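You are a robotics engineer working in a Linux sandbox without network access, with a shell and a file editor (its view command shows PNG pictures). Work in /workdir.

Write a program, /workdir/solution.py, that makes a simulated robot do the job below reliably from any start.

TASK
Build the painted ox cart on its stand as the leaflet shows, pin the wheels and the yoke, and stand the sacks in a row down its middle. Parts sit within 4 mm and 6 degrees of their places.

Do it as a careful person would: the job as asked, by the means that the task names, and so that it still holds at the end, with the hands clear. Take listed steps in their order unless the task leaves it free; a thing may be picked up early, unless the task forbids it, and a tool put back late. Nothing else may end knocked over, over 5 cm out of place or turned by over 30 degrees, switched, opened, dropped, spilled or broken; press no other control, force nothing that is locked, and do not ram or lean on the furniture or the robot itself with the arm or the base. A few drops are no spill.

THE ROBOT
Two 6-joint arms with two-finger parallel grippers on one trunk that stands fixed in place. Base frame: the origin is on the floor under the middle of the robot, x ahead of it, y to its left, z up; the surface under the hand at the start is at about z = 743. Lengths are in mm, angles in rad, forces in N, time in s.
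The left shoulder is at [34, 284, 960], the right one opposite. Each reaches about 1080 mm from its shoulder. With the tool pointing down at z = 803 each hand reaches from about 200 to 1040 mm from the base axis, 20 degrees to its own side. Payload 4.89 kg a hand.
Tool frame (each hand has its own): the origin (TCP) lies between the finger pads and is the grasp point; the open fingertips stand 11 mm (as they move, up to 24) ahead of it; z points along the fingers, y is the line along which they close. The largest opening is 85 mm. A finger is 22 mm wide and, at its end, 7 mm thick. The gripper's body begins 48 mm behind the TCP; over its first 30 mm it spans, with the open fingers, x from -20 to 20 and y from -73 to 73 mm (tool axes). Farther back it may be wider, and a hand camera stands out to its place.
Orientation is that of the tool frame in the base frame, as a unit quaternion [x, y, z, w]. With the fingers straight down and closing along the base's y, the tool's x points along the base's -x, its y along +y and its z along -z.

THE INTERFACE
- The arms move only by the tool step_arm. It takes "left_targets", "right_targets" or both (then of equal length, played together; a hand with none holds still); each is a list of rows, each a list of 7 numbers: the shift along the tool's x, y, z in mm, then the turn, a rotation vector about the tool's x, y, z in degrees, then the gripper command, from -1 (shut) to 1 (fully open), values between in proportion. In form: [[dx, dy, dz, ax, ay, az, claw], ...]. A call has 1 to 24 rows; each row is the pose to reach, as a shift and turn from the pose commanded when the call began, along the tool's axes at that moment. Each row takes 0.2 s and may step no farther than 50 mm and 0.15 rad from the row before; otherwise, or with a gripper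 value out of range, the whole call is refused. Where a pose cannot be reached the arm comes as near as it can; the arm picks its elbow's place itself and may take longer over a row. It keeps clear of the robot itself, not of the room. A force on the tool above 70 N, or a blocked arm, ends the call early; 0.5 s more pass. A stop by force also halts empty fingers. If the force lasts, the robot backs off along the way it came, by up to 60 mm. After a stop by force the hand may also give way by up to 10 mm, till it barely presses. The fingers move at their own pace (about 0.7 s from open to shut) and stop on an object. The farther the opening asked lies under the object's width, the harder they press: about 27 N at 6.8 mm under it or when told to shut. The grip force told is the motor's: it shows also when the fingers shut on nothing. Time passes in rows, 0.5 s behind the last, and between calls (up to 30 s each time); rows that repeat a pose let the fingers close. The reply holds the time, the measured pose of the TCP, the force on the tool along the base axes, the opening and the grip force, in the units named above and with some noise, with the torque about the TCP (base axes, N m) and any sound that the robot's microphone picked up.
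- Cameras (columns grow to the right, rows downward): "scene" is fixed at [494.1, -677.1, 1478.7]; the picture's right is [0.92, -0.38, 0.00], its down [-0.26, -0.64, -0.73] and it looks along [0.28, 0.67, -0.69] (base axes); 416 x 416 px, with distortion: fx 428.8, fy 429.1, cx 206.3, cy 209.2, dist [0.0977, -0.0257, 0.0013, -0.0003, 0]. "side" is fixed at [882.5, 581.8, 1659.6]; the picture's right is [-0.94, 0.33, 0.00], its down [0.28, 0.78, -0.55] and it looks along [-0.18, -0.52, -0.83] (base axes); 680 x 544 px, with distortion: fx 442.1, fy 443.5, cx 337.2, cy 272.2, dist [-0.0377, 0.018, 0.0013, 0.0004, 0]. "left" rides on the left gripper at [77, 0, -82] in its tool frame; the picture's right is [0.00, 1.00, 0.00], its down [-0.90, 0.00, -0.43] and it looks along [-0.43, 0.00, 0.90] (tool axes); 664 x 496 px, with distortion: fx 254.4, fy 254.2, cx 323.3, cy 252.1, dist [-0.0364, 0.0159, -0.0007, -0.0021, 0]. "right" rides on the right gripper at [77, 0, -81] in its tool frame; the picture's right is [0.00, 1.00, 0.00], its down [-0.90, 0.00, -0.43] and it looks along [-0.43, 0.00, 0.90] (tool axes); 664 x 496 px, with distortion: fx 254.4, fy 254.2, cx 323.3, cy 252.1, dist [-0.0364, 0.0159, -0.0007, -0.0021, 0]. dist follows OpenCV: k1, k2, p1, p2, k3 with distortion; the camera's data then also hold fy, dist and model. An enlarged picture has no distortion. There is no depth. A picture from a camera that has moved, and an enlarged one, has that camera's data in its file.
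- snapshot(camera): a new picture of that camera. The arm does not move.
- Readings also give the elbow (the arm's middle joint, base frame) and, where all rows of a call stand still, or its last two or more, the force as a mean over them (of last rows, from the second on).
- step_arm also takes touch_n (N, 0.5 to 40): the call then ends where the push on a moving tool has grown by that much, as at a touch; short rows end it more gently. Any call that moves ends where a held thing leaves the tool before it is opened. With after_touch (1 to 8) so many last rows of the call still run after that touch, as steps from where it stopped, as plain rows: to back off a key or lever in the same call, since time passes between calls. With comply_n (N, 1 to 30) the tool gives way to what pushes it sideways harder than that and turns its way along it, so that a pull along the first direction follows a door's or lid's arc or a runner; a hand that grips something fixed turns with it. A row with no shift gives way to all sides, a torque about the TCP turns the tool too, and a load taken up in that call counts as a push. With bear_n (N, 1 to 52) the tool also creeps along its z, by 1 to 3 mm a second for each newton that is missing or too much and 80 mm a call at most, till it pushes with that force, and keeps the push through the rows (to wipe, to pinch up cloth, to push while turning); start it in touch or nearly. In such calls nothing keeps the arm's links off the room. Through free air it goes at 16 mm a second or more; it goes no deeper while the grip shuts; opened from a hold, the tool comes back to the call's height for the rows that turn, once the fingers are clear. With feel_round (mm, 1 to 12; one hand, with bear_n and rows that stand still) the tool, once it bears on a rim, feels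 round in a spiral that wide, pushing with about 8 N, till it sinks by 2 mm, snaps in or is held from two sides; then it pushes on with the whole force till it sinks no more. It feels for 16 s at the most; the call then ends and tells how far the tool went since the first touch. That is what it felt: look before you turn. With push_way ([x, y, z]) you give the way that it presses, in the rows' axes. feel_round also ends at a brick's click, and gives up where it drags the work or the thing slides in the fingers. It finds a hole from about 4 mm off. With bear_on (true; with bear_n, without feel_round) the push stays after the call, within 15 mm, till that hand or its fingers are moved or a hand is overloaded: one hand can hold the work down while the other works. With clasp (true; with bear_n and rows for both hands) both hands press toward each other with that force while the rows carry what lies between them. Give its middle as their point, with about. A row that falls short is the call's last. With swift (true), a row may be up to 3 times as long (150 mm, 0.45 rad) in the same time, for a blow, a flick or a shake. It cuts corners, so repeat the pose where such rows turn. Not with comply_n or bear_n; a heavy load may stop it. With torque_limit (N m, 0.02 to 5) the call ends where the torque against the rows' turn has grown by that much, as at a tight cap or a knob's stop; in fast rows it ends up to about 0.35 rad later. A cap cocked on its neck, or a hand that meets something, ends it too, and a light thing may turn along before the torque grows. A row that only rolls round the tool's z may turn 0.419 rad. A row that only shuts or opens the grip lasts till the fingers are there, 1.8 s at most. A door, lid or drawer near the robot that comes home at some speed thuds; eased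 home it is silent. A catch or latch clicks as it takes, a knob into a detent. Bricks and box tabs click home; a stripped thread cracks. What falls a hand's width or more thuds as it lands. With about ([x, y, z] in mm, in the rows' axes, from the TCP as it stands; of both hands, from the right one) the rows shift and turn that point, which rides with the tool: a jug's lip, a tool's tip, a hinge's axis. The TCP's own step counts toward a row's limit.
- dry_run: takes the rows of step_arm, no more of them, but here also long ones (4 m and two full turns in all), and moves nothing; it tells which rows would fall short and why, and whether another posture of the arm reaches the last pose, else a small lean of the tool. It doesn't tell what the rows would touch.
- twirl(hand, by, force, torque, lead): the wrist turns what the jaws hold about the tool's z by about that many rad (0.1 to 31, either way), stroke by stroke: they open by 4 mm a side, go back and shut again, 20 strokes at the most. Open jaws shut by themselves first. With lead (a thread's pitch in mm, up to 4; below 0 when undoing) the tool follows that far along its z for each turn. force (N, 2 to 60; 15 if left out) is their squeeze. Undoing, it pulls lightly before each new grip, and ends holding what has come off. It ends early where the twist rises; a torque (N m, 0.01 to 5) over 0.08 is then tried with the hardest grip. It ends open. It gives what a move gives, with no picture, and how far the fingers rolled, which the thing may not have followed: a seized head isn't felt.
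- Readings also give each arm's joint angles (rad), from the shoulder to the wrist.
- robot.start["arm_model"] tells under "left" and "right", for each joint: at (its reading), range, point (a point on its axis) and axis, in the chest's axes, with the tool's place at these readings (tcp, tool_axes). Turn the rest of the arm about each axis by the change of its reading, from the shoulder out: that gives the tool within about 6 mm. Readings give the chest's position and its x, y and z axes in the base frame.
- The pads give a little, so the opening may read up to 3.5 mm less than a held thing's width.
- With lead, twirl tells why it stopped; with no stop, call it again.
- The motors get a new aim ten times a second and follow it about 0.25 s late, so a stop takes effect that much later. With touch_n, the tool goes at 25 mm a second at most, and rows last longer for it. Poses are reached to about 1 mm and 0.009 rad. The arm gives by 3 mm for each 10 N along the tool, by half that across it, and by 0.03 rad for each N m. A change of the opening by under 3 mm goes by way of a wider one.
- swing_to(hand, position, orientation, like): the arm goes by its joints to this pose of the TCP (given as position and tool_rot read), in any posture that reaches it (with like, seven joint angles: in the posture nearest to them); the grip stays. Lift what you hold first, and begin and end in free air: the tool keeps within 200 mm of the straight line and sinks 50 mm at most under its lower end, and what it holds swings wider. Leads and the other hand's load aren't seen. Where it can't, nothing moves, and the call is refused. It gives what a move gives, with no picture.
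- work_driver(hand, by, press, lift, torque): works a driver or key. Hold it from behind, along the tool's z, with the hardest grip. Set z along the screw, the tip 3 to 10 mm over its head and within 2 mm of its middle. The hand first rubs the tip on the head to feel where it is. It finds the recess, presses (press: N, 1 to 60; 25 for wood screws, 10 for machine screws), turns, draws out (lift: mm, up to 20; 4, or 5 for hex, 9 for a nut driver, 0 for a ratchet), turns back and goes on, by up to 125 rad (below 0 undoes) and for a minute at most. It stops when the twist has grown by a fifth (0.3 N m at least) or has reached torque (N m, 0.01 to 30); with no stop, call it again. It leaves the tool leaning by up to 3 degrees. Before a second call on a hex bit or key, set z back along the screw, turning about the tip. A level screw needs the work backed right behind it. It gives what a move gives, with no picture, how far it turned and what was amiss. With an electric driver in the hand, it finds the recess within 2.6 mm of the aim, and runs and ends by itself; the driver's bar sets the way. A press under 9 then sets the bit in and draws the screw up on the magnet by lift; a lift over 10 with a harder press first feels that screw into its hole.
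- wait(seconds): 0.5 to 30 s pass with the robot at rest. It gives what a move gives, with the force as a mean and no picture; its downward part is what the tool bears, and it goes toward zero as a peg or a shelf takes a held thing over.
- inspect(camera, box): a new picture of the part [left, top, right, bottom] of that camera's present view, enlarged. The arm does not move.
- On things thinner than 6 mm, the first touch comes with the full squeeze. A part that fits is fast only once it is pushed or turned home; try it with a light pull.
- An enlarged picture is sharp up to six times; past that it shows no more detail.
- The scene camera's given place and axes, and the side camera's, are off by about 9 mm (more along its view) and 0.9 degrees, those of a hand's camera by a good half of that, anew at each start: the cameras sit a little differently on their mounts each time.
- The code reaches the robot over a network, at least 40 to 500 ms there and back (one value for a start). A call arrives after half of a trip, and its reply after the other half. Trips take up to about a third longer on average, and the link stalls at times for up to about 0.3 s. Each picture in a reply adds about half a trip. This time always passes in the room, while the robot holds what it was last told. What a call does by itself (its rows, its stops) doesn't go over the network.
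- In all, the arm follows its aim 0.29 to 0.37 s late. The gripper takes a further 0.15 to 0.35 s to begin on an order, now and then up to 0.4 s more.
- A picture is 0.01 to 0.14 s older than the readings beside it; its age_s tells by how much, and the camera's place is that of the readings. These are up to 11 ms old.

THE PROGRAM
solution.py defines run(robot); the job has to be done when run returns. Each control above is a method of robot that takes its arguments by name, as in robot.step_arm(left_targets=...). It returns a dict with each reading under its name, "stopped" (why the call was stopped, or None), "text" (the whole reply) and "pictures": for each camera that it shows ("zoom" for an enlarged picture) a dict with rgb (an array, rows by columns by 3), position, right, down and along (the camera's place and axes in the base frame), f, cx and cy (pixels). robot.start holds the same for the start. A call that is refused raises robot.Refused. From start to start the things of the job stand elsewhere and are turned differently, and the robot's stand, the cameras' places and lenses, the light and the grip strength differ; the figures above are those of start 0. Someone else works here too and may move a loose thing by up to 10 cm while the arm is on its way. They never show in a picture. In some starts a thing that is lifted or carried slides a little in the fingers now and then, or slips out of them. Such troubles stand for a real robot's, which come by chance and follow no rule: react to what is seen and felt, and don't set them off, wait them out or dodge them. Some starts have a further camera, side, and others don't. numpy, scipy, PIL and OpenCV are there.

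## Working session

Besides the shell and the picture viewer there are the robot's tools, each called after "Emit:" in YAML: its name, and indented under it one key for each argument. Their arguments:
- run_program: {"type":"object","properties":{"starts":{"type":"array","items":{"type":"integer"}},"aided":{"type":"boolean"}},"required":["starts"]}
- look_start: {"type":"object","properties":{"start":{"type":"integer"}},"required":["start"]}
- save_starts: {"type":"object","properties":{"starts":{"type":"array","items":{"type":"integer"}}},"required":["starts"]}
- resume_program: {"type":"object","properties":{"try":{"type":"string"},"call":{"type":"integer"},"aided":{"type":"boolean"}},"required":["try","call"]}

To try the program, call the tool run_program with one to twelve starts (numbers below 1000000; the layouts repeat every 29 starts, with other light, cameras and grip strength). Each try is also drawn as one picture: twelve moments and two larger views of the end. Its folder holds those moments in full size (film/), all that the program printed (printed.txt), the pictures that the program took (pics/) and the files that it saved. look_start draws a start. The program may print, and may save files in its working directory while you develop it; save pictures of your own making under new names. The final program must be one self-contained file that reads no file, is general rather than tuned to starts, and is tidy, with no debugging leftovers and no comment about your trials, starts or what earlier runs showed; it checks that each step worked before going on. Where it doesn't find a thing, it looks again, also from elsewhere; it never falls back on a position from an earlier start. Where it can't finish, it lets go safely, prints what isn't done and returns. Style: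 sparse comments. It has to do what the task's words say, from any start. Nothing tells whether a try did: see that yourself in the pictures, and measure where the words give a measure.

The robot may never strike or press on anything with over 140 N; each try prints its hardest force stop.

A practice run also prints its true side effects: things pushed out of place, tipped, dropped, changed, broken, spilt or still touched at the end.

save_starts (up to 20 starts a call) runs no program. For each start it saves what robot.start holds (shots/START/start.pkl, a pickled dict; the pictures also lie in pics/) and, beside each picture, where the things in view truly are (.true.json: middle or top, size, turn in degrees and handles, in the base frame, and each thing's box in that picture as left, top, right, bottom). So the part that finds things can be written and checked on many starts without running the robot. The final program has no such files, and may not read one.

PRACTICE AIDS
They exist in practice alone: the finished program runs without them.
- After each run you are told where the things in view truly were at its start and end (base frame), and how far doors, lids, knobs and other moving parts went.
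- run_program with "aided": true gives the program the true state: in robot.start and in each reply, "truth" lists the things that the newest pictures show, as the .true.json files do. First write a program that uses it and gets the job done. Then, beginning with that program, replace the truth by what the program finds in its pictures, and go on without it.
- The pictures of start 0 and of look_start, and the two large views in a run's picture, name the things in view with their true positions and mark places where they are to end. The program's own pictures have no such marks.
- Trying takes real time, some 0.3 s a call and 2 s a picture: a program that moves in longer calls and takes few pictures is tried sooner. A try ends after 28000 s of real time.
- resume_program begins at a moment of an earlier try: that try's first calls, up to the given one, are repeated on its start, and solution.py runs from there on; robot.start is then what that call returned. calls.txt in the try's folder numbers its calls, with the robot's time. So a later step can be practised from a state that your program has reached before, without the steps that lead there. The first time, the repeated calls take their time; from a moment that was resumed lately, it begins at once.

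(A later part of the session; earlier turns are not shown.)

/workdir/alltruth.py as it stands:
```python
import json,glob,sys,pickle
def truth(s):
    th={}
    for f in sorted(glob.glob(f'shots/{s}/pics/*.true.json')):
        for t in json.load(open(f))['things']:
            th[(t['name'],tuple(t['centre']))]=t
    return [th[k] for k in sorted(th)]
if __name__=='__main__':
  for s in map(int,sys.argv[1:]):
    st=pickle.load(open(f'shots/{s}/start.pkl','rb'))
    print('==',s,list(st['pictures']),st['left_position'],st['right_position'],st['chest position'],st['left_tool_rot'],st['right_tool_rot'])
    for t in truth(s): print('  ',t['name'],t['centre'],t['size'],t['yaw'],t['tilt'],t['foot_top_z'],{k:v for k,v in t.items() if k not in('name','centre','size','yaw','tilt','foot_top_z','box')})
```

View /tmp/a.png

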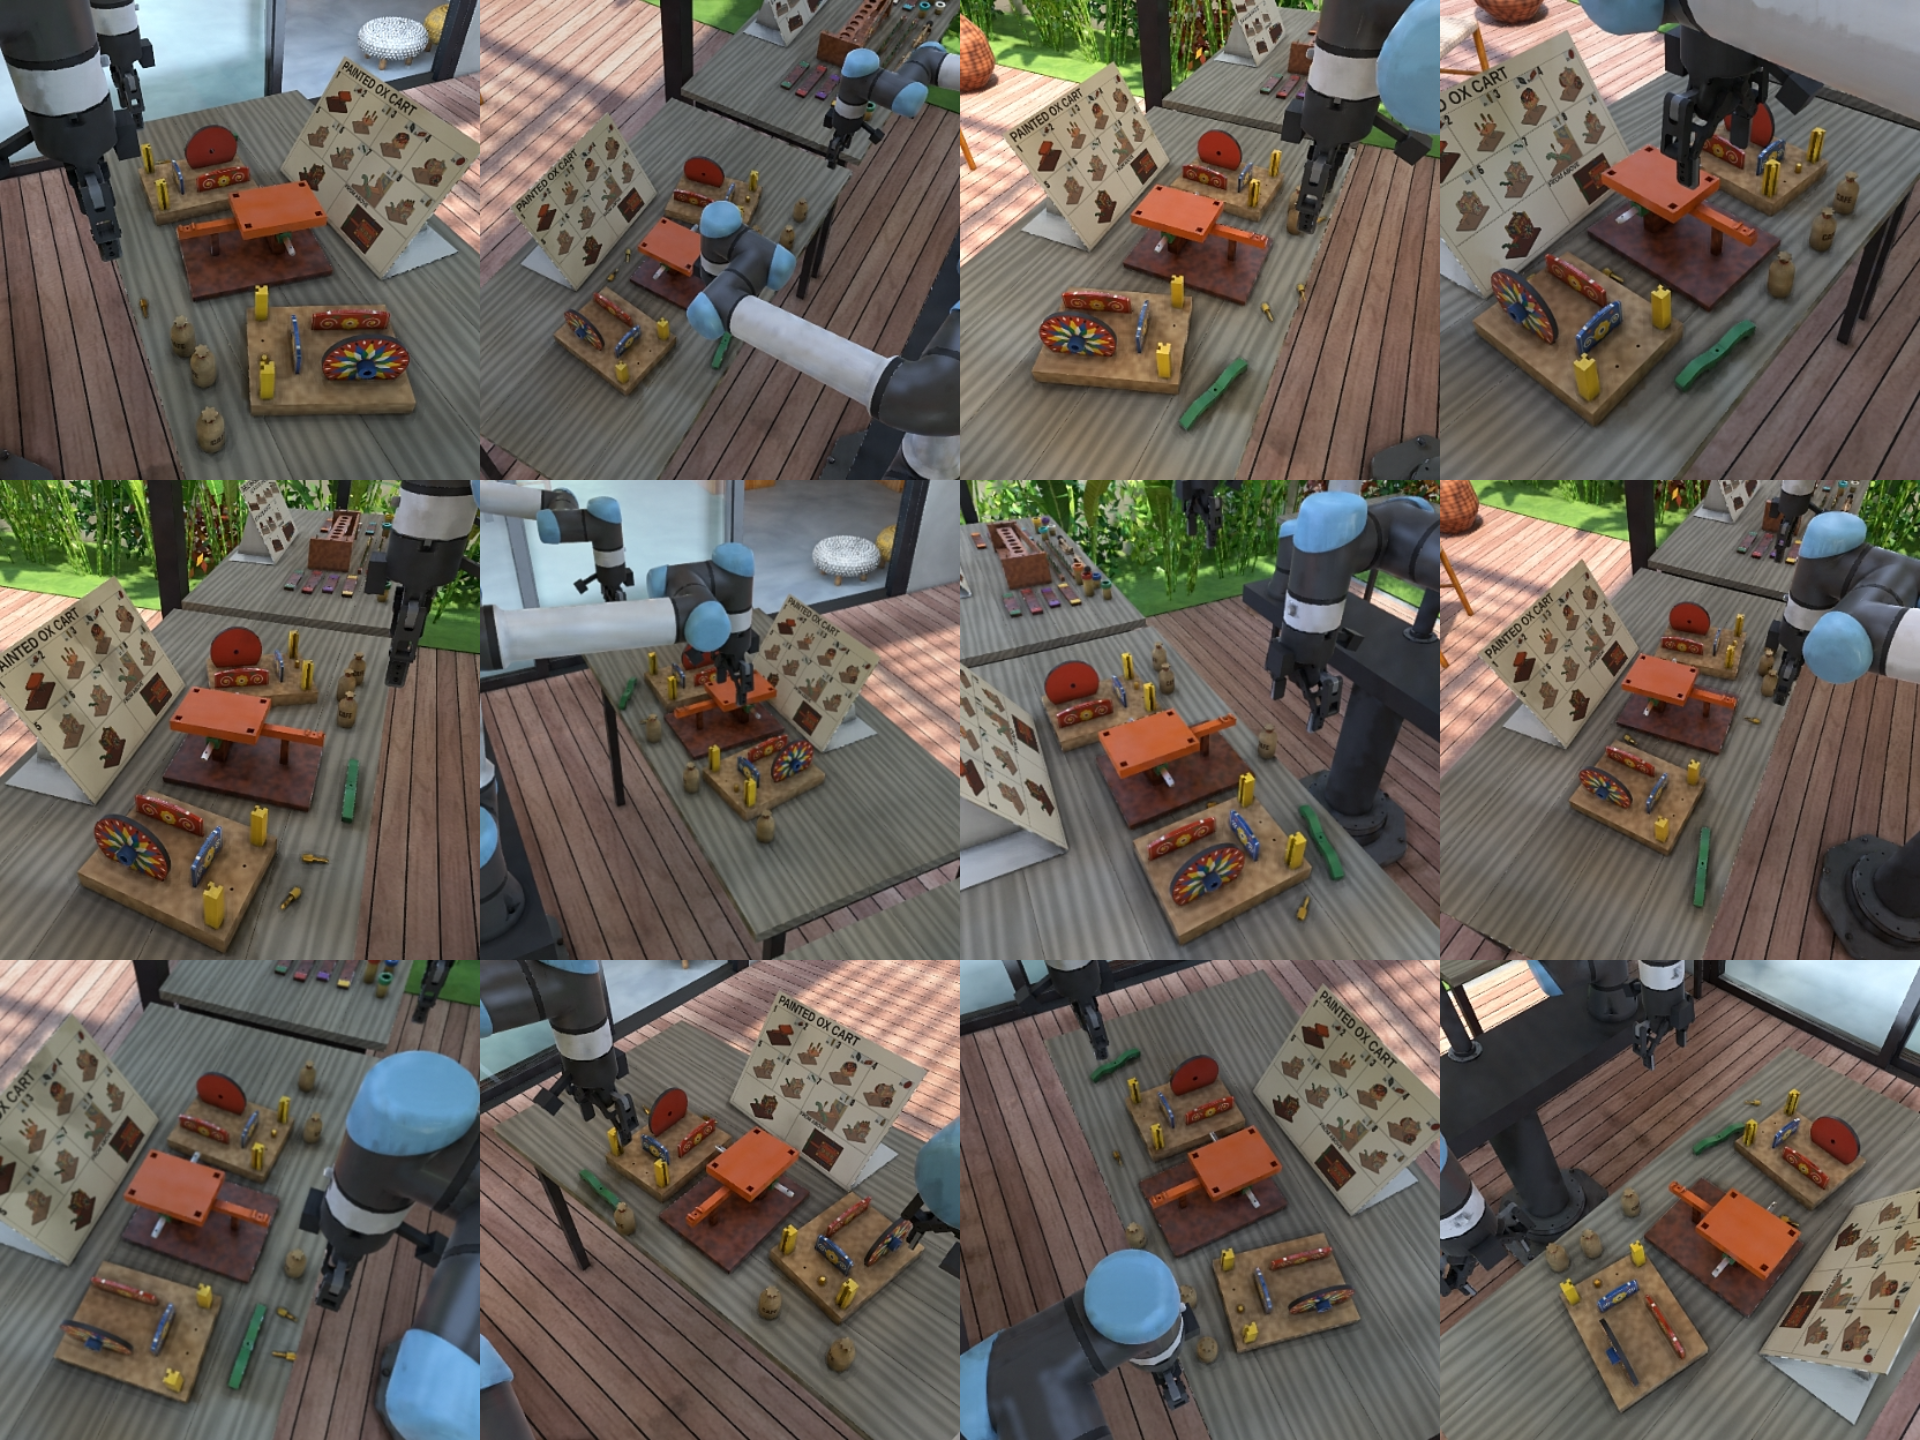

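```bash
cd /workdir; cat > /tmp/lay.py <<'E'
import sys; sys.path.insert(0,'/workdir')
from alltruth import truth
import numpy as np,cv2
tiles=[]
for s in range(30):
    im=np.full((330,620,3),255,np.uint8)
    def P(x,y): return (int(310-y*0.5),int(330-(x-420)*0.5))
    T=truth(s)
    for t in T:
        c=np.array(t['centre'][:2]);a=np.radians(t['yaw']);sx,sy,sz=t['size']
        n=t['name']
        if n=='painted wheel': sx,sy=130,24
        if n=='brass pin' and t['tilt']>45: sx,sy=12,43
        R=np.array([[np.cos(a),-np.sin(a)],[np.sin(a),np.cos(a)]])
        pts=np.array([P(*(c+R@np.array([i*sx/2,j*sy/2]))) for i,j in((1,1),(1,-1),(-1,-1),(-1,1))])
        col={'brass pin':(255,0,255),'cart gate':(255,0,0),'cart side':(0,0,255),'cart stand':(0,128,255),'grooved stake':(0,200,200),'little coffee sack':(50,80,120),'ox yoke':(0,160,0),'painted wheel':(0,0,0)}[n]
        cv2.polylines(im,[pts],True,col,2)
    cv2.putText(im,str(s),(5,25),0,0.8,(0,0,0),2)
    cv2.rectangle(im,(0,0),(619,329),(0,0,0))
    tiles.append(im)
    d={}
    for t in T: d.setdefault(t['name'],[]).append(t)
    print(s,'stand',d['cart stand'][0]['centre'][:2],d['cart stand'][0]['yaw'],'yoke',[(t['centre'],t['yaw'],t['tilt']) for t in d.get('ox yoke',[])],'pins',[(t['centre'],t['yaw']) for t in d['brass pin']],'sides',[t['yaw'] for t in d['cart side']],len(T))
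cv2.imwrite('/tmp/a.png',np.vstack([np.hstack(tiles[i*3:i*3+3]) for i in range(5)]))
cv2.imwrite('/tmp/b.png',np.vstack([np.hstack(tiles[i*3:i*3+3]) for i in range(5,10)]))
E
python3 /tmp/lay.py
```

```text
0 stand [795.0, 16.0] -98.0 yoke [([864.0, 436.0, 756.0], 6.0, 0)] pins [([551.0, -50.0, 749.0], 172.0), ([702.0, -261.0, 770.0], -111.0), ([722.0, 407.0, 749.0], 59.0)] sides [-3.0, -21.0] 16
1 stand [750.0, 10.0] -90.0 yoke [([568.0, 147.0, 756.0], -80.0, 0)] pins [([747.0, -299.0, 770.0], -78.0), ([946.0, 122.0, 749.0], -175.0), ([949.0, 46.0, 749.0], 33.0)] sides [-7.0, 12.0] 16
2 stand [768.0, 1.0] -88.0 yoke [([606.0, 304.0, 756.0], -108.0, 0)] pins [([527.0, 21.0, 749.0], 27.0), ([550.0, -233.0, 749.0], 142.0), ([576.0, 101.0, 749.0], 40.0)] sides [-2.0, 18.0] 16
3 stand [785.0, -46.0] -92.0 yoke [([591.0, 126.0, 756.0], 82.0, 0)] pins [([710.0, -321.0, 770.0], -95.0), ([821.0, 102.0, 749.0], 93.0), ([923.0, 179.0, 749.0], 177.0)] sides [0.0, -5.0] 16
4 stand [781.0, -33.0] -88.0 yoke [([574.0, -9.0, 756.0], -87.0, 0)] pins [([608.0, 165.0, 749.0], 100.0), ([631.0, 248.0, 749.0], -25.0), ([758.0, -376.0, 770.0], -65.0)] sides [-8.0, 25.0] 16
5 stand [773.0, -23.0] -89.0 yoke [([581.0, 239.0, 756.0], -123.0, 0)] pins [([584.0, 86.0, 749.0], 86.0), ([669.0, -313.0, 770.0], -81.0), ([752.0, 320.0, 749.0], 107.0)] sides [9.0, 1.0] 16
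6 stand [750.0, 110.0] -90.0 yoke [([594.0, 403.0, 756.0], -106.0, 0)] pins [([699.0, 492.0, 749.0], 123.0), ([718.0, 242.0, 749.0], 75.0), ([724.0, -174.0, 770.0], -91.0)] sides [0.0, -1.0] 16
7 stand [796.0, 52.0] -87.0 yoke [([588.0, 423.0, 756.0], 105.0, 0)] pins [([606.0, 3.0, 749.0], -87.0), ([739.0, -240.0, 770.0], -82.0), ([872.0, 196.0, 749.0], 75.0)] sides [-4.0, 8.0] 16
8 stand [799.0, 13.0] -91.0 yoke [([619.0, 233.0, 756.0], -91.0, 0)] pins [([551.0, 226.0, 749.0], -79.0), ([566.0, 153.0, 749.0], 80.0), ([722.0, -240.0, 770.0], -95.0)] sides [3.0, -5.0] 16
9 stand [744.0, 3.0] -91.0 yoke [([572.0, 262.0, 756.0], -95.0, 0)] pins [([694.0, -256.0, 770.0], -100.0), ([840.0, 395.0, 749.0], -15.0), ([924.0, 241.0, 749.0], -172.0)] sides [1.0, -10.0] 16
10 stand [745.0, 90.0] -88.0 yoke [([681.0, 561.0, 756.0], -165.0, 0)] pins [([582.0, 277.0, 749.0], 180.0), ([678.0, -185.0, 770.0], -100.0), ([804.0, 463.0, 749.0], 142.0)] sides [0.0, -10.0] 16
11 stand [808.0, 42.0] -87.0 yoke [([614.0, 267.0, 756.0], -104.0, 0)] pins [([598.0, 429.0, 749.0], 127.0), ([693.0, -218.0, 770.0], -105.0), ([891.0, 186.0, 749.0], -79.0)] sides [-6.0, -15.0] 16
12 stand [693.0, -91.0] 84.0 yoke [([584.0, 198.0, 756.0], -104.0, 0)] pins [([695.0, 306.0, 749.0], -2.0), ([753.0, -372.0, 770.0], -93.0), ([896.0, 290.0, 749.0], -6.0)] sides [0.0, -3.0] 16
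13 stand [750.0, 10.0] -90.0 yoke [([608.0, 298.0, 756.0], 110.0, 0)] pins [([652.0, -218.0, 749.0], -178.0), ([851.0, 153.0, 749.0], -80.0), ([916.0, 147.0, 749.0], -65.0)] sides [3.0, 12.0] 16
14 stand [786.0, -99.0] -91.0 yoke [([603.0, 236.0, 756.0], -90.0, 0)] pins [([578.0, 112.0, 749.0], 32.0), ([755.0, -366.0, 770.0], -84.0), ([821.0, 301.0, 749.0], 108.0)] sides [0.0, 6.0] 16
15 stand [768.0, 2.0] -89.0 yoke [([606.0, 296.0, 756.0], -87.0, 0)] pins [([554.0, 254.0, 749.0], 63.0), ([716.0, -245.0, 770.0], -118.0), ([794.0, 428.0, 749.0], -90.0)] sides [-4.0, -28.0] 16
16 stand [781.0, -11.0] -92.0 yoke [([633.0, 261.0, 756.0], -83.0, 0)] pins [([594.0, 144.0, 749.0], -180.0), ([680.0, -257.0, 770.0], -90.0), ([903.0, 440.0, 749.0], -79.0)] sides [0.0, 10.0] 16
17 stand [777.0, 87.0] -89.0 yoke [([588.0, 316.0, 756.0], -91.0, 0)] pins [([652.0, 467.0, 749.0], 65.0), ([654.0, -172.0, 749.0], -180.0), ([951.0, 282.0, 749.0], 175.0)] sides [5.0, 8.0] 16
18 stand [833.0, -40.0] -85.0 yoke [([586.0, 306.0, 756.0], 110.0, 0)] pins [([563.0, -123.0, 749.0], 75.0), ([598.0, 1.0, 749.0], 177.0), ([700.0, -299.0, 770.0], -110.0)] sides [-3.0, -20.0] 16
19 stand [707.0, 4.0] -92.0 yoke [([582.0, 322.0, 756.0], -109.0, 0)] pins [([692.0, 386.0, 749.0], -159.0), ([718.0, -265.0, 770.0], -93.0), ([750.0, 420.0, 749.0], 169.0)] sides [3.0, -3.0] 16
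20 stand [776.0, 4.0] 88.0 yoke [([816.0, 459.0, 756.0], -158.0, 0)] pins [([656.0, 193.0, 749.0], -5.0), ([711.0, -325.0, 770.0], -77.0), ([901.0, 150.0, 749.0], 91.0)] sides [13.0, -3.0] 16
21 stand [777.0, 1.0] -94.0 yoke [([608.0, 213.0, 756.0], 143.0, 0)] pins [([614.0, 325.0, 749.0], 12.0), ([714.0, -272.0, 770.0], -90.0), ([899.0, 196.0, 770.0], -140.0)] sides [0.0, 11.0] 16
22 stand [772.0, 92.0] -91.0 yoke [([635.0, 331.0, 756.0], -110.0, 0)] pins [([559.0, 336.0, 749.0], 104.0), ([644.0, -99.0, 749.0], 61.0), ([842.0, 477.0, 749.0], 133.0)] sides [2.0, 0.0] 16
23 stand [809.0, 19.0] -93.0 yoke [([743.0, 402.0, 756.0], 16.0, 0)] pins [([562.0, 145.0, 749.0], -69.0), ([712.0, -264.0, 770.0], -108.0), ([879.0, 422.0, 749.0], -112.0)] sides [0.0, -18.0] 16
24 stand [815.0, 78.0] -91.0 yoke [([579.0, 127.0, 756.0], -81.0, 0)] pins [([573.0, 396.0, 749.0], 125.0), ([574.0, 261.0, 749.0], -42.0), ([632.0, -106.0, 749.0], 4.0)] sides [7.0, -13.0] 16
25 stand [796.0, -57.0] -92.0 yoke [([577.0, 139.0, 756.0], 79.0, 0)] pins [([721.0, -340.0, 770.0], -90.0), ([811.0, 357.0, 749.0], 175.0), ([816.0, 95.0, 749.0], 85.0)] sides [0.0, 0.0] 16
26 stand [833.0, 115.0] -93.0 yoke [([588.0, 441.0, 756.0], -86.0, 0)] pins [([540.0, -121.0, 749.0], 116.0), ([624.0, 186.0, 749.0], 33.0), ([716.0, 544.0, 749.0], 63.0)] sides [5.0, 33.0] 16
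27 stand [784.0, 27.0] -89.0 yoke [([623.0, 338.0, 756.0], -95.0, 0)] pins [([590.0, 188.0, 749.0], -31.0), ([671.0, -223.0, 770.0], -90.0), ([922.0, 183.0, 749.0], -150.0)] sides [0.0, 0.0] 16
28 stand [737.0, -39.0] -88.0 yoke [([781.0, 427.0, 756.0], -153.0, 0)] pins [([602.0, 140.0, 749.0], -26.0), ([690.0, -318.0, 770.0], -91.0), ([925.0, -93.0, 749.0], 39.0)] sides [-1.0, 0.0] 16
29 stand [795.0, 16.0] -98.0 yoke [([864.0, 436.0, 756.0], 6.0, 0)] pins [([551.0, -50.0, 749.0], 172.0), ([702.0, -261.0, 770.0], -111.0), ([722.0, 407.0, 749.0], 59.0)] sides [-3.0, -21.0] 16
```

View /tmp/a.png

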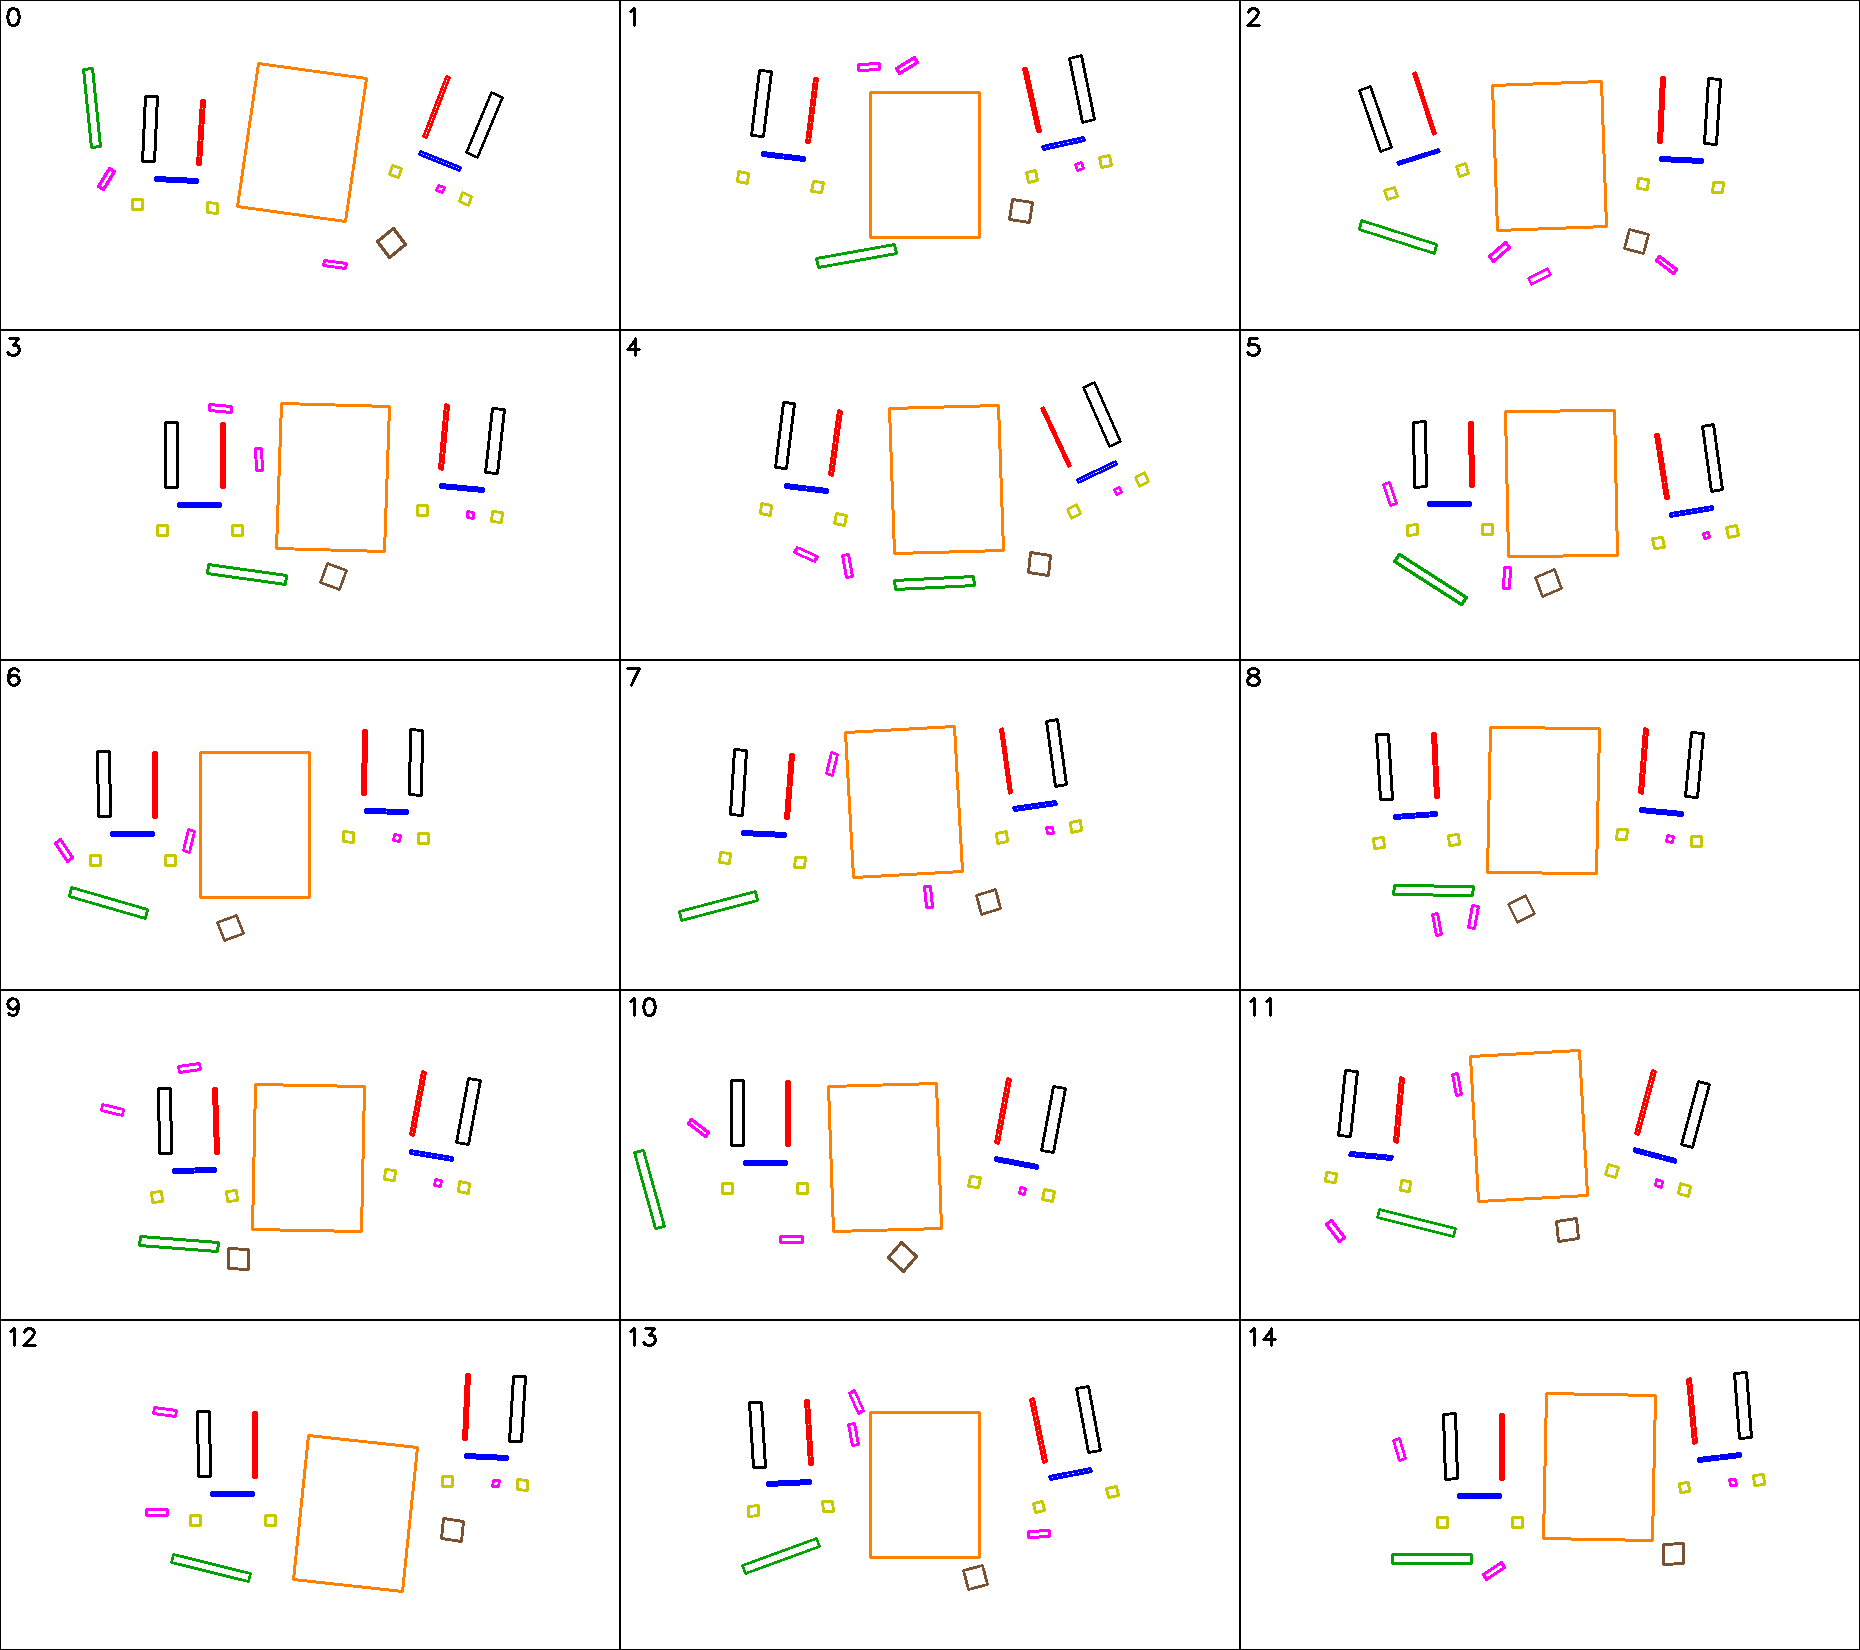

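```bash
cd /workdir; cat > base.py <<'E'
import numpy as np, cv2, pickle, os, time
from scipy.spatial.transform import Rotation as Rot
from PIL import Image
def down(yaw=0.0, pitch=0.0, roll=0.0):
    # yaw about base z, pitch: lean of the fingers toward the camera's far side
    R0=np.array([[-1,0,0],[0,1,0],[0,0,-1.]])
    return Rot.from_euler('z',yaw,degrees=True).as_matrix()@Rot.from_euler('yx',[-pitch,roll],degrees=True).as_matrix()@R0
class X:
    def __init__(s,robot):
        s.r=robot; s.last=robot.start; s.n=0
        s.p={h:np.array(robot.start[h+'_position'],float) for h in('left','right')}
        s.R={h:Rot.from_quat(robot.start[h+'_tool_rot']).as_matrix() for h in('left','right')}
        s.g={'left':1,'right':1}
        s.log=[]
    def move(s,h,p,R=None,g=None,step=45,**kw):
        if R is None: R=s.R[h]
        if g is None: g=s.g[h]
        p=np.array(p,float)
        while True:
            d=s.R[h].T@(p-s.p[h]); rv=Rot.from_matrix(s.R[h].T@R).as_rotvec()
            n=max(1,int(np.ceil(max(np.linalg.norm(d)/step,np.linalg.norm(rv)/0.14))))
            m=min(n,23)
            rows=[[*(d*i/n),*np.degrees(rv*i/n),g] for i in range(1,m+1)]
            rows.append(rows[-1])
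            r=s.r.step_arm(**{h+'_targets':[[float(v) for v in x] for x in rows]},**kw)
            s.p[h]=s.p[h]+s.R[h]@(d*m/n); s.R[h]=s.R[h]@Rot.from_rotvec(rv*m/n).as_matrix(); s.g[h]=g
            s.last=r
            print(h,'cmd',s.p[h].round(1),'got',r[h+'_position'],r['stopped'],r[h+'_joint angles'],r['time'],list(r.get('pictures',{})))
            if m==n or r['stopped']: return r
    def snap(s,cam,name,box=None):
        r=s.r.snapshot(camera=cam) if box is None else s.r.inspect(camera=cam,box=box)
        p=r['pictures'][cam if box is None else 'zoom']
        Image.fromarray(p['rgb']).save(name+'.png')
        d={k:v for k,v in p.items() if k!='rgb'}; d['name']=name; d['cam']=cam; d['box']=box
        d['read']={k:v for k,v in r.items() if k!='pictures'}
        s.log.append(d); pickle.dump(s.log,open('log.pkl','wb'))
        return r
E
cat base.py > solution.py; cat >> solution.py <<'E'
def run(robot):
    print(os.getcwd(), os.listdir('.'), os.path.exists('/workdir/base.py'), os.cpu_count())
    x=X(robot)
    r=x.move('left',[780,60,1080],down(0,35))
    print(r['text'])
    r=x.snap('left','leaf')
    print(r['text'])
    for i,(a,b) in enumerate([(160,60),(320,60),(160,180),(320,180),(160,300),(320,300)]):
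        r=x.snap('left',f'leaf{i}',[a,b,a+166,b+124])
    print(r['text'], {k:(v if k!='rgb' else v.shape) for k,v in r['pictures']['zoom'].items()})
    x.move('left',[880,0,1100],down(180,-50))
    r=x.snap('left','leafb')
E
```

```text
(no output)
```

Emit:
run_program:
  starts: [0]

```text
start 0: the program ran to its end; ended at 9 s after 10 calls; force stops 0; side effects: none; picture: runs/003_start0/film.png
truly, at the start (base frame, mm): cart stand middle [795.0, 16.0, 803.0], turned -98.0 degrees; painted wheel middle [822.0, 320.0, 816.0], turned -2.0 degrees; brass pin middle [551.0, -50.0, 749.0], turned 172.0 degrees; cart side middle [815.0, 218.0, 791.0], turned -3.0 degrees; cart gate middle [720.0, 267.0, 794.0], turned -93.0 degrees; painted wheel middle [830.0, -349.0, 816.0], turned 158.0 degrees; brass pin middle [702.0, -261.0, 770.0], turned -111.0 degrees; cart side middle [866.0, -253.0, 791.0], turned -21.0 degrees; cart gate middle [758.0, -260.0, 794.0], turned -111.0 degrees; grooved stake middle [671.0, 345.0, 801.0], turned -93.0 degrees; grooved stake middle [664.0, 195.0, 801.0], turned -93.0 degrees; grooved stake middle [737.0, -171.0, 801.0], turned 69.0 degrees; grooved stake middle [682.0, -311.0, 801.0], turned 69.0 degrees; ox yoke middle [864.0, 436.0, 756.0], turned 6.0 degrees; brass pin middle [722.0, 407.0, 749.0], turned 59.0 degrees; little coffee sack middle [594.0, -163.0, 784.0], turned -52.0 degrees
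truly, at the end (base frame, mm): cart stand middle [795.0, 16.0, 803.0], turned -98.0 degrees; painted wheel middle [822.0, 320.0, 816.0], turned -2.0 degrees; brass pin middle [551.0, -50.0, 749.0], turned 172.0 degrees; cart side middle [815.0, 218.0, 791.0], turned -3.0 degrees; cart gate middle [720.0, 267.0, 794.0], turned -93.0 degrees; painted wheel middle [830.0, -349.0, 816.0], turned 158.0 degrees; brass pin middle [702.0, -261.0, 770.0], turned -111.0 degrees; cart side middle [866.0, -253.0, 791.0], turned -21.0 degrees; cart gate middle [758.0, -260.0, 794.0], turned -111.0 degrees; grooved stake middle [671.0, 345.0, 801.0], turned -93.0 degrees; grooved stake middle [664.0, 195.0, 801.0], turned -93.0 degrees; grooved stake middle [737.0, -171.0, 801.0], turned 69.0 degrees; grooved stake middle [682.0, -311.0, 801.0], turned 69.0 degrees; ox yoke middle [864.0, 436.0, 756.0], turned 6.0 degrees; brass pin middle [722.0, 407.0, 749.0], turned 59.0 degrees; little coffee sack middle [594.0, -163.0, 784.0], turned -52.0 degrees
/workdir/runs/003_start0 ['.link', 'solution.py', 'printed.txt', 'pics'] True 2
left cmd [ 780.   60. 1080.] got [781.8, 61.3, 1079.8] None [0.356, 0.518, 0.0, 1.326, 2.423, 1.773, 0.297] 1.9 []
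time: 1.9
left_position: [781.8, 61.3, 1079.8]
left_tool_rot: [-0.001, 0.954, 0.001, 0.301]
left_force: [-0.3, 0.1, -0.7]
left_wrist_torque: [0.0, 0.0, -0.02]
left_width: 85.2
left_grasp_force: 0.0
left_joint angles: [0.356, 0.518, 0.0, 1.326, 2.423, 1.773, 0.297]
left_elbow: [256.0, 339.6, 1329.6]
right_position: [509.8, -232.3, 1120.2]
right_tool_rot: [0.0, 1.0, 0.001, 0.0]
right_force: [0.0, -0.3, -1.5]
right_wrist_torque: [0.01, 0.02, 0.0]
right_width: 85.3
right_grasp_force: 0.2
right_joint angles: [0.117, -0.054, 0.0, 1.681, 1.628, 1.569, 0.117]
right_elbow: [36.9, -413.3, 1385.6]
left joints allow a turn about the tool's z of: [3.316, -2.618]
chest position: [-0.1, -0.2, 960.0]
chest axes: [[1.0, -0.0001, 0.0], [0.0001, 1.0, 0.0], [0.0, 0.0, 1.0]]
taken
3.88 times; it has an f, cx and cy of its own {'position': array([ 671.4,   60.6, 1102.2]), 'right': array([-8.e-04,  1.e+00,  4.e-04]), 'down': array([ 0.4915, -0.    ,  0.8709]), 'along': array([ 0.8709,  0.0009, -0.4915]), 'f': 987.4, 'cx': 13.8, 'cy': -186.6, 'age_s': 0.032, 'rgb': (498, 664, 3)}
left cmd [ 880.    0. 1100.] got [870.0, 6.4, 1097.3] None [0.391, 0.735, 0.0, 1.084, 2.662, 1.824, 3.065] 8.9 []
```

```bash
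cd /workdir/runs/003_start0; ls -la . pics film; cat calls.txt; python3 -c "
import cv2,numpy as np
I=[cv2.imread(f'leaf{i}.png') for i in range(6)]
cv2.imwrite('/tmp/a.png',np.vstack([np.hstack(I[i*2:i*2+2]) for i in range(3)])[::-1,::-1])
"
```

```text
.:
total 4036
drwxr-xr-x 4 agent agent   4096 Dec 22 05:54 .
drwxr-xr-x 3 agent agent   4096 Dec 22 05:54 ..
-rw-r--r-- 1 agent agent    165 Jan  1  1970 calls.txt
drwxr-xr-x 2 agent agent   4096 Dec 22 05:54 film
-rw-r--r-- 1 agent agent 969683 Jan  1  1970 film.png
-rw-r--r-- 1 agent agent 447144 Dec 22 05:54 leaf.png
-rw-r--r-- 1 agent agent 312572 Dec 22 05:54 leaf0.png
-rw-r--r-- 1 agent agent 356097 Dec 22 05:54 leaf1.png
-rw-r--r-- 1 agent agent 400336 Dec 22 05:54 leaf2.png
-rw-r--r-- 1 agent agent 387735 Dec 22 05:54 leaf3.png
-rw-r--r-- 1 agent agent 374443 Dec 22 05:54 leaf4.png
-rw-r--r-- 1 agent agent 354394 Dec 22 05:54 leaf5.png
-rw-r--r-- 1 agent agent 479362 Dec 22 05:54 leafb.png
-rw-r--r-- 1 agent agent   3876 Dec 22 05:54 log.pkl
drwxr-xr-x 2 agent agent   4096 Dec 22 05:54 pics
-rw-r--r-- 1 agent agent   1382 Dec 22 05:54 printed.txt
-rw-r--r-- 1 agent agent   2586 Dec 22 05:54 solution.py

film:
total 2804
drwxr-xr-x 2 agent agent   4096 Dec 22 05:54 .
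drwxr-xr-x 4 agent agent   4096 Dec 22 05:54 ..
-rw-r--r-- 1 agent agent 239951 Jan  1  1970 00_0s.png
-rw-r--r-- 1 agent agent 239951 Jan  1  1970 01_0s.png
-rw-r--r-- 1 agent agent 239951 Jan  1  1970 02_0s.png
-rw-r--r-- 1 agent agent 231174 Jan  1  1970 03_9s.png
-rw-r--r-- 1 agent agent 231174 Jan  1  1970 04_9s.png
-rw-r--r-- 1 agent agent 231174 Jan  1  1970 05_9s.png
-rw-r--r-- 1 agent agent 231174 Jan  1  1970 06_9s.png
-rw-r--r-- 1 agent agent 231174 Jan  1  1970 07_9s.png
-rw-r--r-- 1 agent agent 231174 Jan  1  1970 08_9s.png
-rw-r--r-- 1 agent agent 244231 Jan  1  1970 09_9s.png
-rw-r--r-- 1 agent agent 244231 Jan  1  1970 10_9s.png
-rw-r--r-- 1 agent agent 244231 Jan  1  1970 11_9s.png

pics:
total 4960
drwxr-xr-x 2 agent agent   4096 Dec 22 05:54 .
drwxr-xr-x 4 agent agent   4096 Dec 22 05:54 ..
-rw-r--r-- 1 agent agent    275 Jan  1  1970 000_left.json
-rw-r--r-- 1 agent agent 431017 Jan  1  1970 000_left.png
-rw-r--r-- 1 agent agent    273 Jan  1  1970 000_right.json
-rw-r--r-- 1 agent agent 420459 Jan  1  1970 000_right.png
-rw-r--r-- 1 agent agent    276 Jan  1  1970 000_scene.json
-rw-r--r-- 1 agent agent 272412 Jan  1  1970 000_scene.png
-rw-r--r-- 1 agent agent    272 Jan  1  1970 000_side.json
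-rw-r--r-- 1 agent agent 577729 Jan  1  1970 000_side.png
-rw-r--r-- 1 agent agent    273 Jan  1  1970 002_left.json
-rw-r--r-- 1 agent agent 470733 Jan  1  1970 002_left.png
-rw-r--r-- 1 agent agent    189 Jan  1  1970 003_zoom.json
-rw-r--r-- 1 agent agent 339164 Jan  1  1970 003_zoom.png
-rw-r--r-- 1 agent agent    189 Jan  1  1970 004_zoom.json
-rw-r--r-- 1 agent agent 382932 Jan  1  1970 004_zoom.png
-rw-r--r-- 1 agent agent    193 Jan  1  1970 005_zoom.json
-rw-r--r-- 1 agent agent 425417 Jan  1  1970 005_zoom.png
-rw-r--r-- 1 agent agent    188 Jan  1  1970 006_zoom.json
-rw-r--r-- 1 agent agent 412854 Jan  1  1970 006_zoom.png
-rw-r--r-- 1 agent agent    190 Jan  1  1970 007_zoom.json
-rw-r--r-- 1 agent agent 399757 Jan  1  1970 007_zoom.png
-rw-r--r-- 1 agent agent    190 Jan  1  1970 008_zoom.json
-rw-r--r-- 1 agent agent 376010 Jan  1  1970 008_zoom.png
-rw-r--r-- 1 agent agent    280 Jan  1  1970 011_left.json
-rw-r--r-- 1 agent agent 492698 Jan  1  1970 011_left.png
1 1.9 s step_arm
2 2.0 s snapshot
3 2.3 s inspect
4 2.6 s inspect
5 2.9 s inspect
6 3.2 s inspect
7 3.5 s inspect
8 3.7 s inspect
9 8.9 s step_arm
10 8.9 s snapshot
```

View /workdir/runs/003_start0/leaf.png

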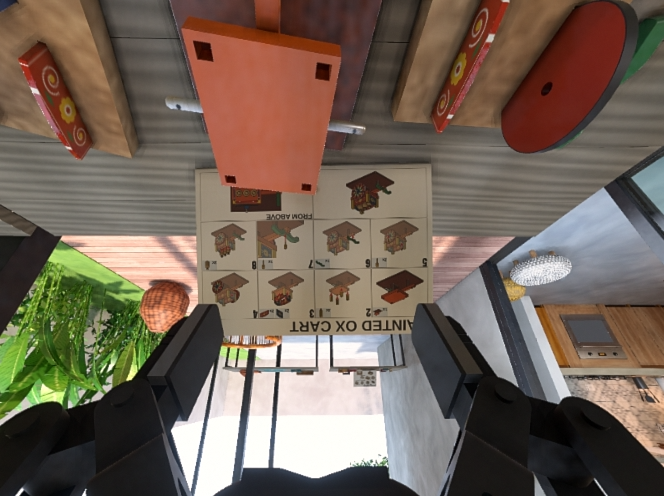

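View /tmp/a.png

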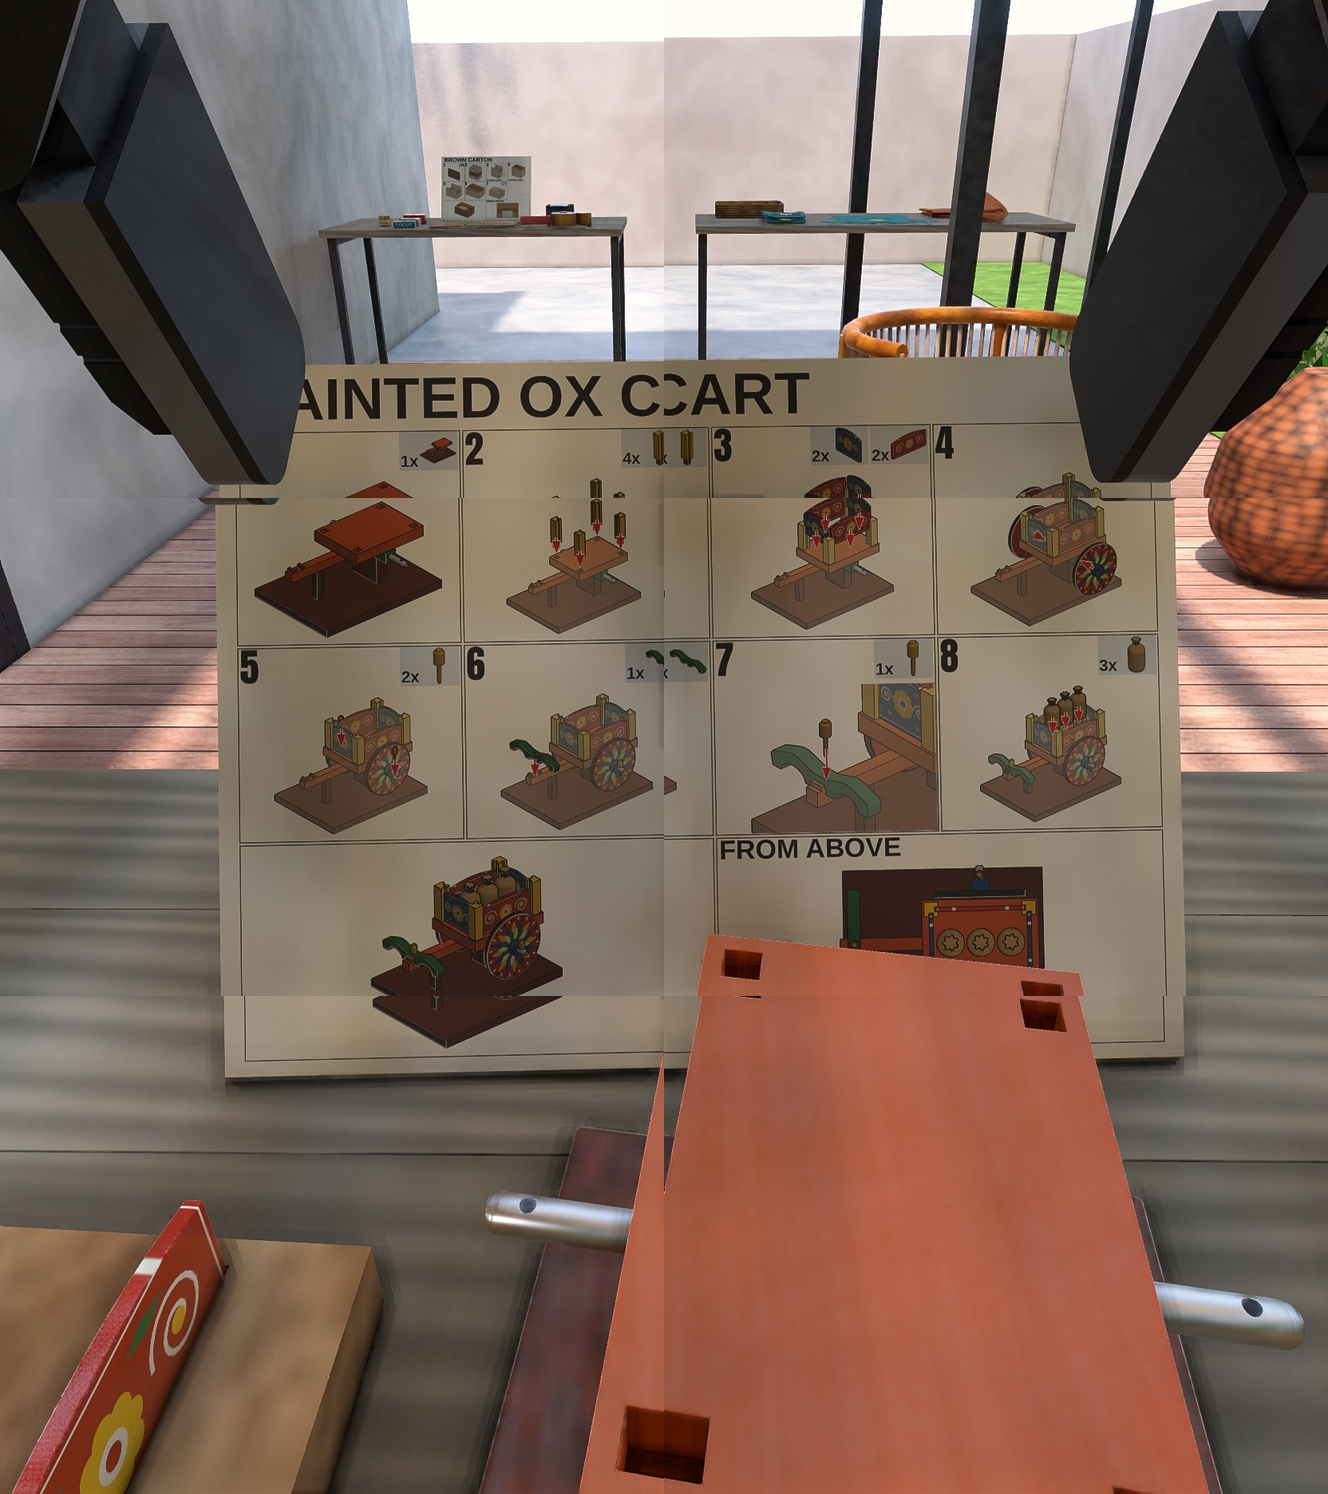

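```bash
cd /workdir; cat >> base.py <<'E'
def proj(pic,P):
    d=np.atleast_2d(np.array(P,float))-pic['position']
    x=d@pic['right'];y=d@pic['down'];z=d@pic['along']
    return np.c_[pic['cx']+pic['f']*x/z,pic['cy']+pic['f']*y/z]
def campose(x,h):
    R=x.R[h];p=x.p[h]
    return dict(position=p+R@np.array([77,0,-81.5]),right=R@np.array([0,1,0.]),down=R@np.array([-.902,0,-.431]),along=R@np.array([-.431,0,.902]),f=254.4,cx=323.3,cy=252.1)
def zoomat(x,h,name,P,z=6):
    u,v=proj(campose(x,h),P)[0]
    w,hh=664/z,496/z
    a=min(max(u-w/2,0),664-w);b=min(max(v-hh/2,0),496-hh)
    return x.snap(h,name,[int(a),int(b),int(a+w),int(b+hh)])
E
cat base.py > solution.py; cat >> solution.py <<'E'
def run(robot):
    x=X(robot)
    x.move('right',[600,-400,1100])
    r=x.move('left',[960,20,1020],down(0,35))
    r=x.snap('left','leaf')
    for i,(a,b) in enumerate([(a,b) for b in (60,140,220,300) for a in (100,210,320,430)]):
        r=x.snap('left',f'leaf{i}',[a,b,a+111,b+83])
E
```

```text
(no output)
```

Emit:
run_program:
  starts: [0]

```text
start 0: the program ran to its end; ended at 10 s after 19 calls; force stops 0; side effects: none; picture: runs/004_start0/film.png
truly, at the start (base frame, mm): cart stand middle [795.0, 16.0, 803.0], turned -98.0 degrees; painted wheel middle [822.0, 320.0, 816.0], turned -2.0 degrees; brass pin middle [551.0, -50.0, 749.0], turned 172.0 degrees; cart side middle [815.0, 218.0, 791.0], turned -3.0 degrees; cart gate middle [720.0, 267.0, 794.0], turned -93.0 degrees; painted wheel middle [830.0, -349.0, 816.0], turned 158.0 degrees; brass pin middle [702.0, -261.0, 770.0], turned -111.0 degrees; cart side middle [866.0, -253.0, 791.0], turned -21.0 degrees; cart gate middle [758.0, -260.0, 794.0], turned -111.0 degrees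; grooved stake middle [671.0, 345.0, 801.0], turned -93.0 degrees; grooved stake middle [664.0, 195.0, 801.0], turned -93.0 degrees; grooved stake middle [737.0, -171.0, 801.0], turned 69.0 degrees; grooved stake middle [682.0, -311.0, 801.0], turned 69.0 degrees; ox yoke middle [864.0, 436.0, 756.0], turned 6.0 degrees; brass pin middle [722.0, 407.0, 749.0], turned 59.0 degrees; little coffee sack middle [594.0, -163.0, 784.0], turned -52.0 degrees
truly, at the end (base frame, mm): cart stand middle [795.0, 16.0, 803.0], turned -98.0 degrees; painted wheel middle [822.0, 320.0, 816.0], turned -2.0 degrees; brass pin middle [551.0, -50.0, 749.0], turned 172.0 degrees; cart side middle [815.0, 218.0, 791.0], turned -3.0 degrees; cart gate middle [720.0, 267.0, 794.0], turned -93.0 degrees; painted wheel middle [830.0, -349.0, 816.0], turned 158.0 degrees; brass pin middle [702.0, -261.0, 770.0], turned -111.0 degrees; cart side middle [866.0, -253.0, 791.0], turned -21.0 degrees; cart gate middle [758.0, -260.0, 794.0], turned -111.0 degrees; grooved stake middle [671.0, 345.0, 801.0], turned -93.0 degrees; grooved stake middle [664.0, 195.0, 801.0], turned -93.0 degrees; grooved stake middle [737.0, -171.0, 801.0], turned 69.0 degrees; grooved stake middle [682.0, -311.0, 801.0], turned 69.0 degrees; ox yoke middle [864.0, 436.0, 756.0], turned 6.0 degrees; brass pin middle [722.0, 407.0, 749.0], turned 59.0 degrees; little coffee sack middle [594.0, -163.0, 784.0], turned -52.0 degrees
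right cmd [ 600. -400. 1100.] got [601.9, -399.2, 1100.1] None [-0.211, 0.084, 0.0, 1.593, 1.677, 1.569, -0.211] 1.9 []
left cmd [ 960.   20. 1020.] got [957.5, 21.2, 1022.1] None [0.326, 1.061, 0.0, 0.517, 2.164, 1.756, 0.274] 4.7 []
```

```bash
cd /workdir/runs/004_start0; python3 -c "
import cv2,numpy as np
I=[cv2.imread(f'leaf{i}.png') for i in range(16)]
print([i.shape for i in I])
cv2.imwrite('/tmp/a.png',np.vstack([np.hstack(I[i*4:i*4+3]) for i in range(3)])[::-1,::-1])
"
```

```text
[(498, 664, 3), (498, 664, 3), (498, 664, 3), (498, 664, 3), (498, 664, 3), (498, 664, 3), (498, 664, 3), (498, 664, 3), (498, 664, 3), (498, 664, 3), (498, 664, 3), (498, 664, 3), (498, 664, 3), (498, 664, 3), (498, 664, 3), (498, 664, 3)]
```

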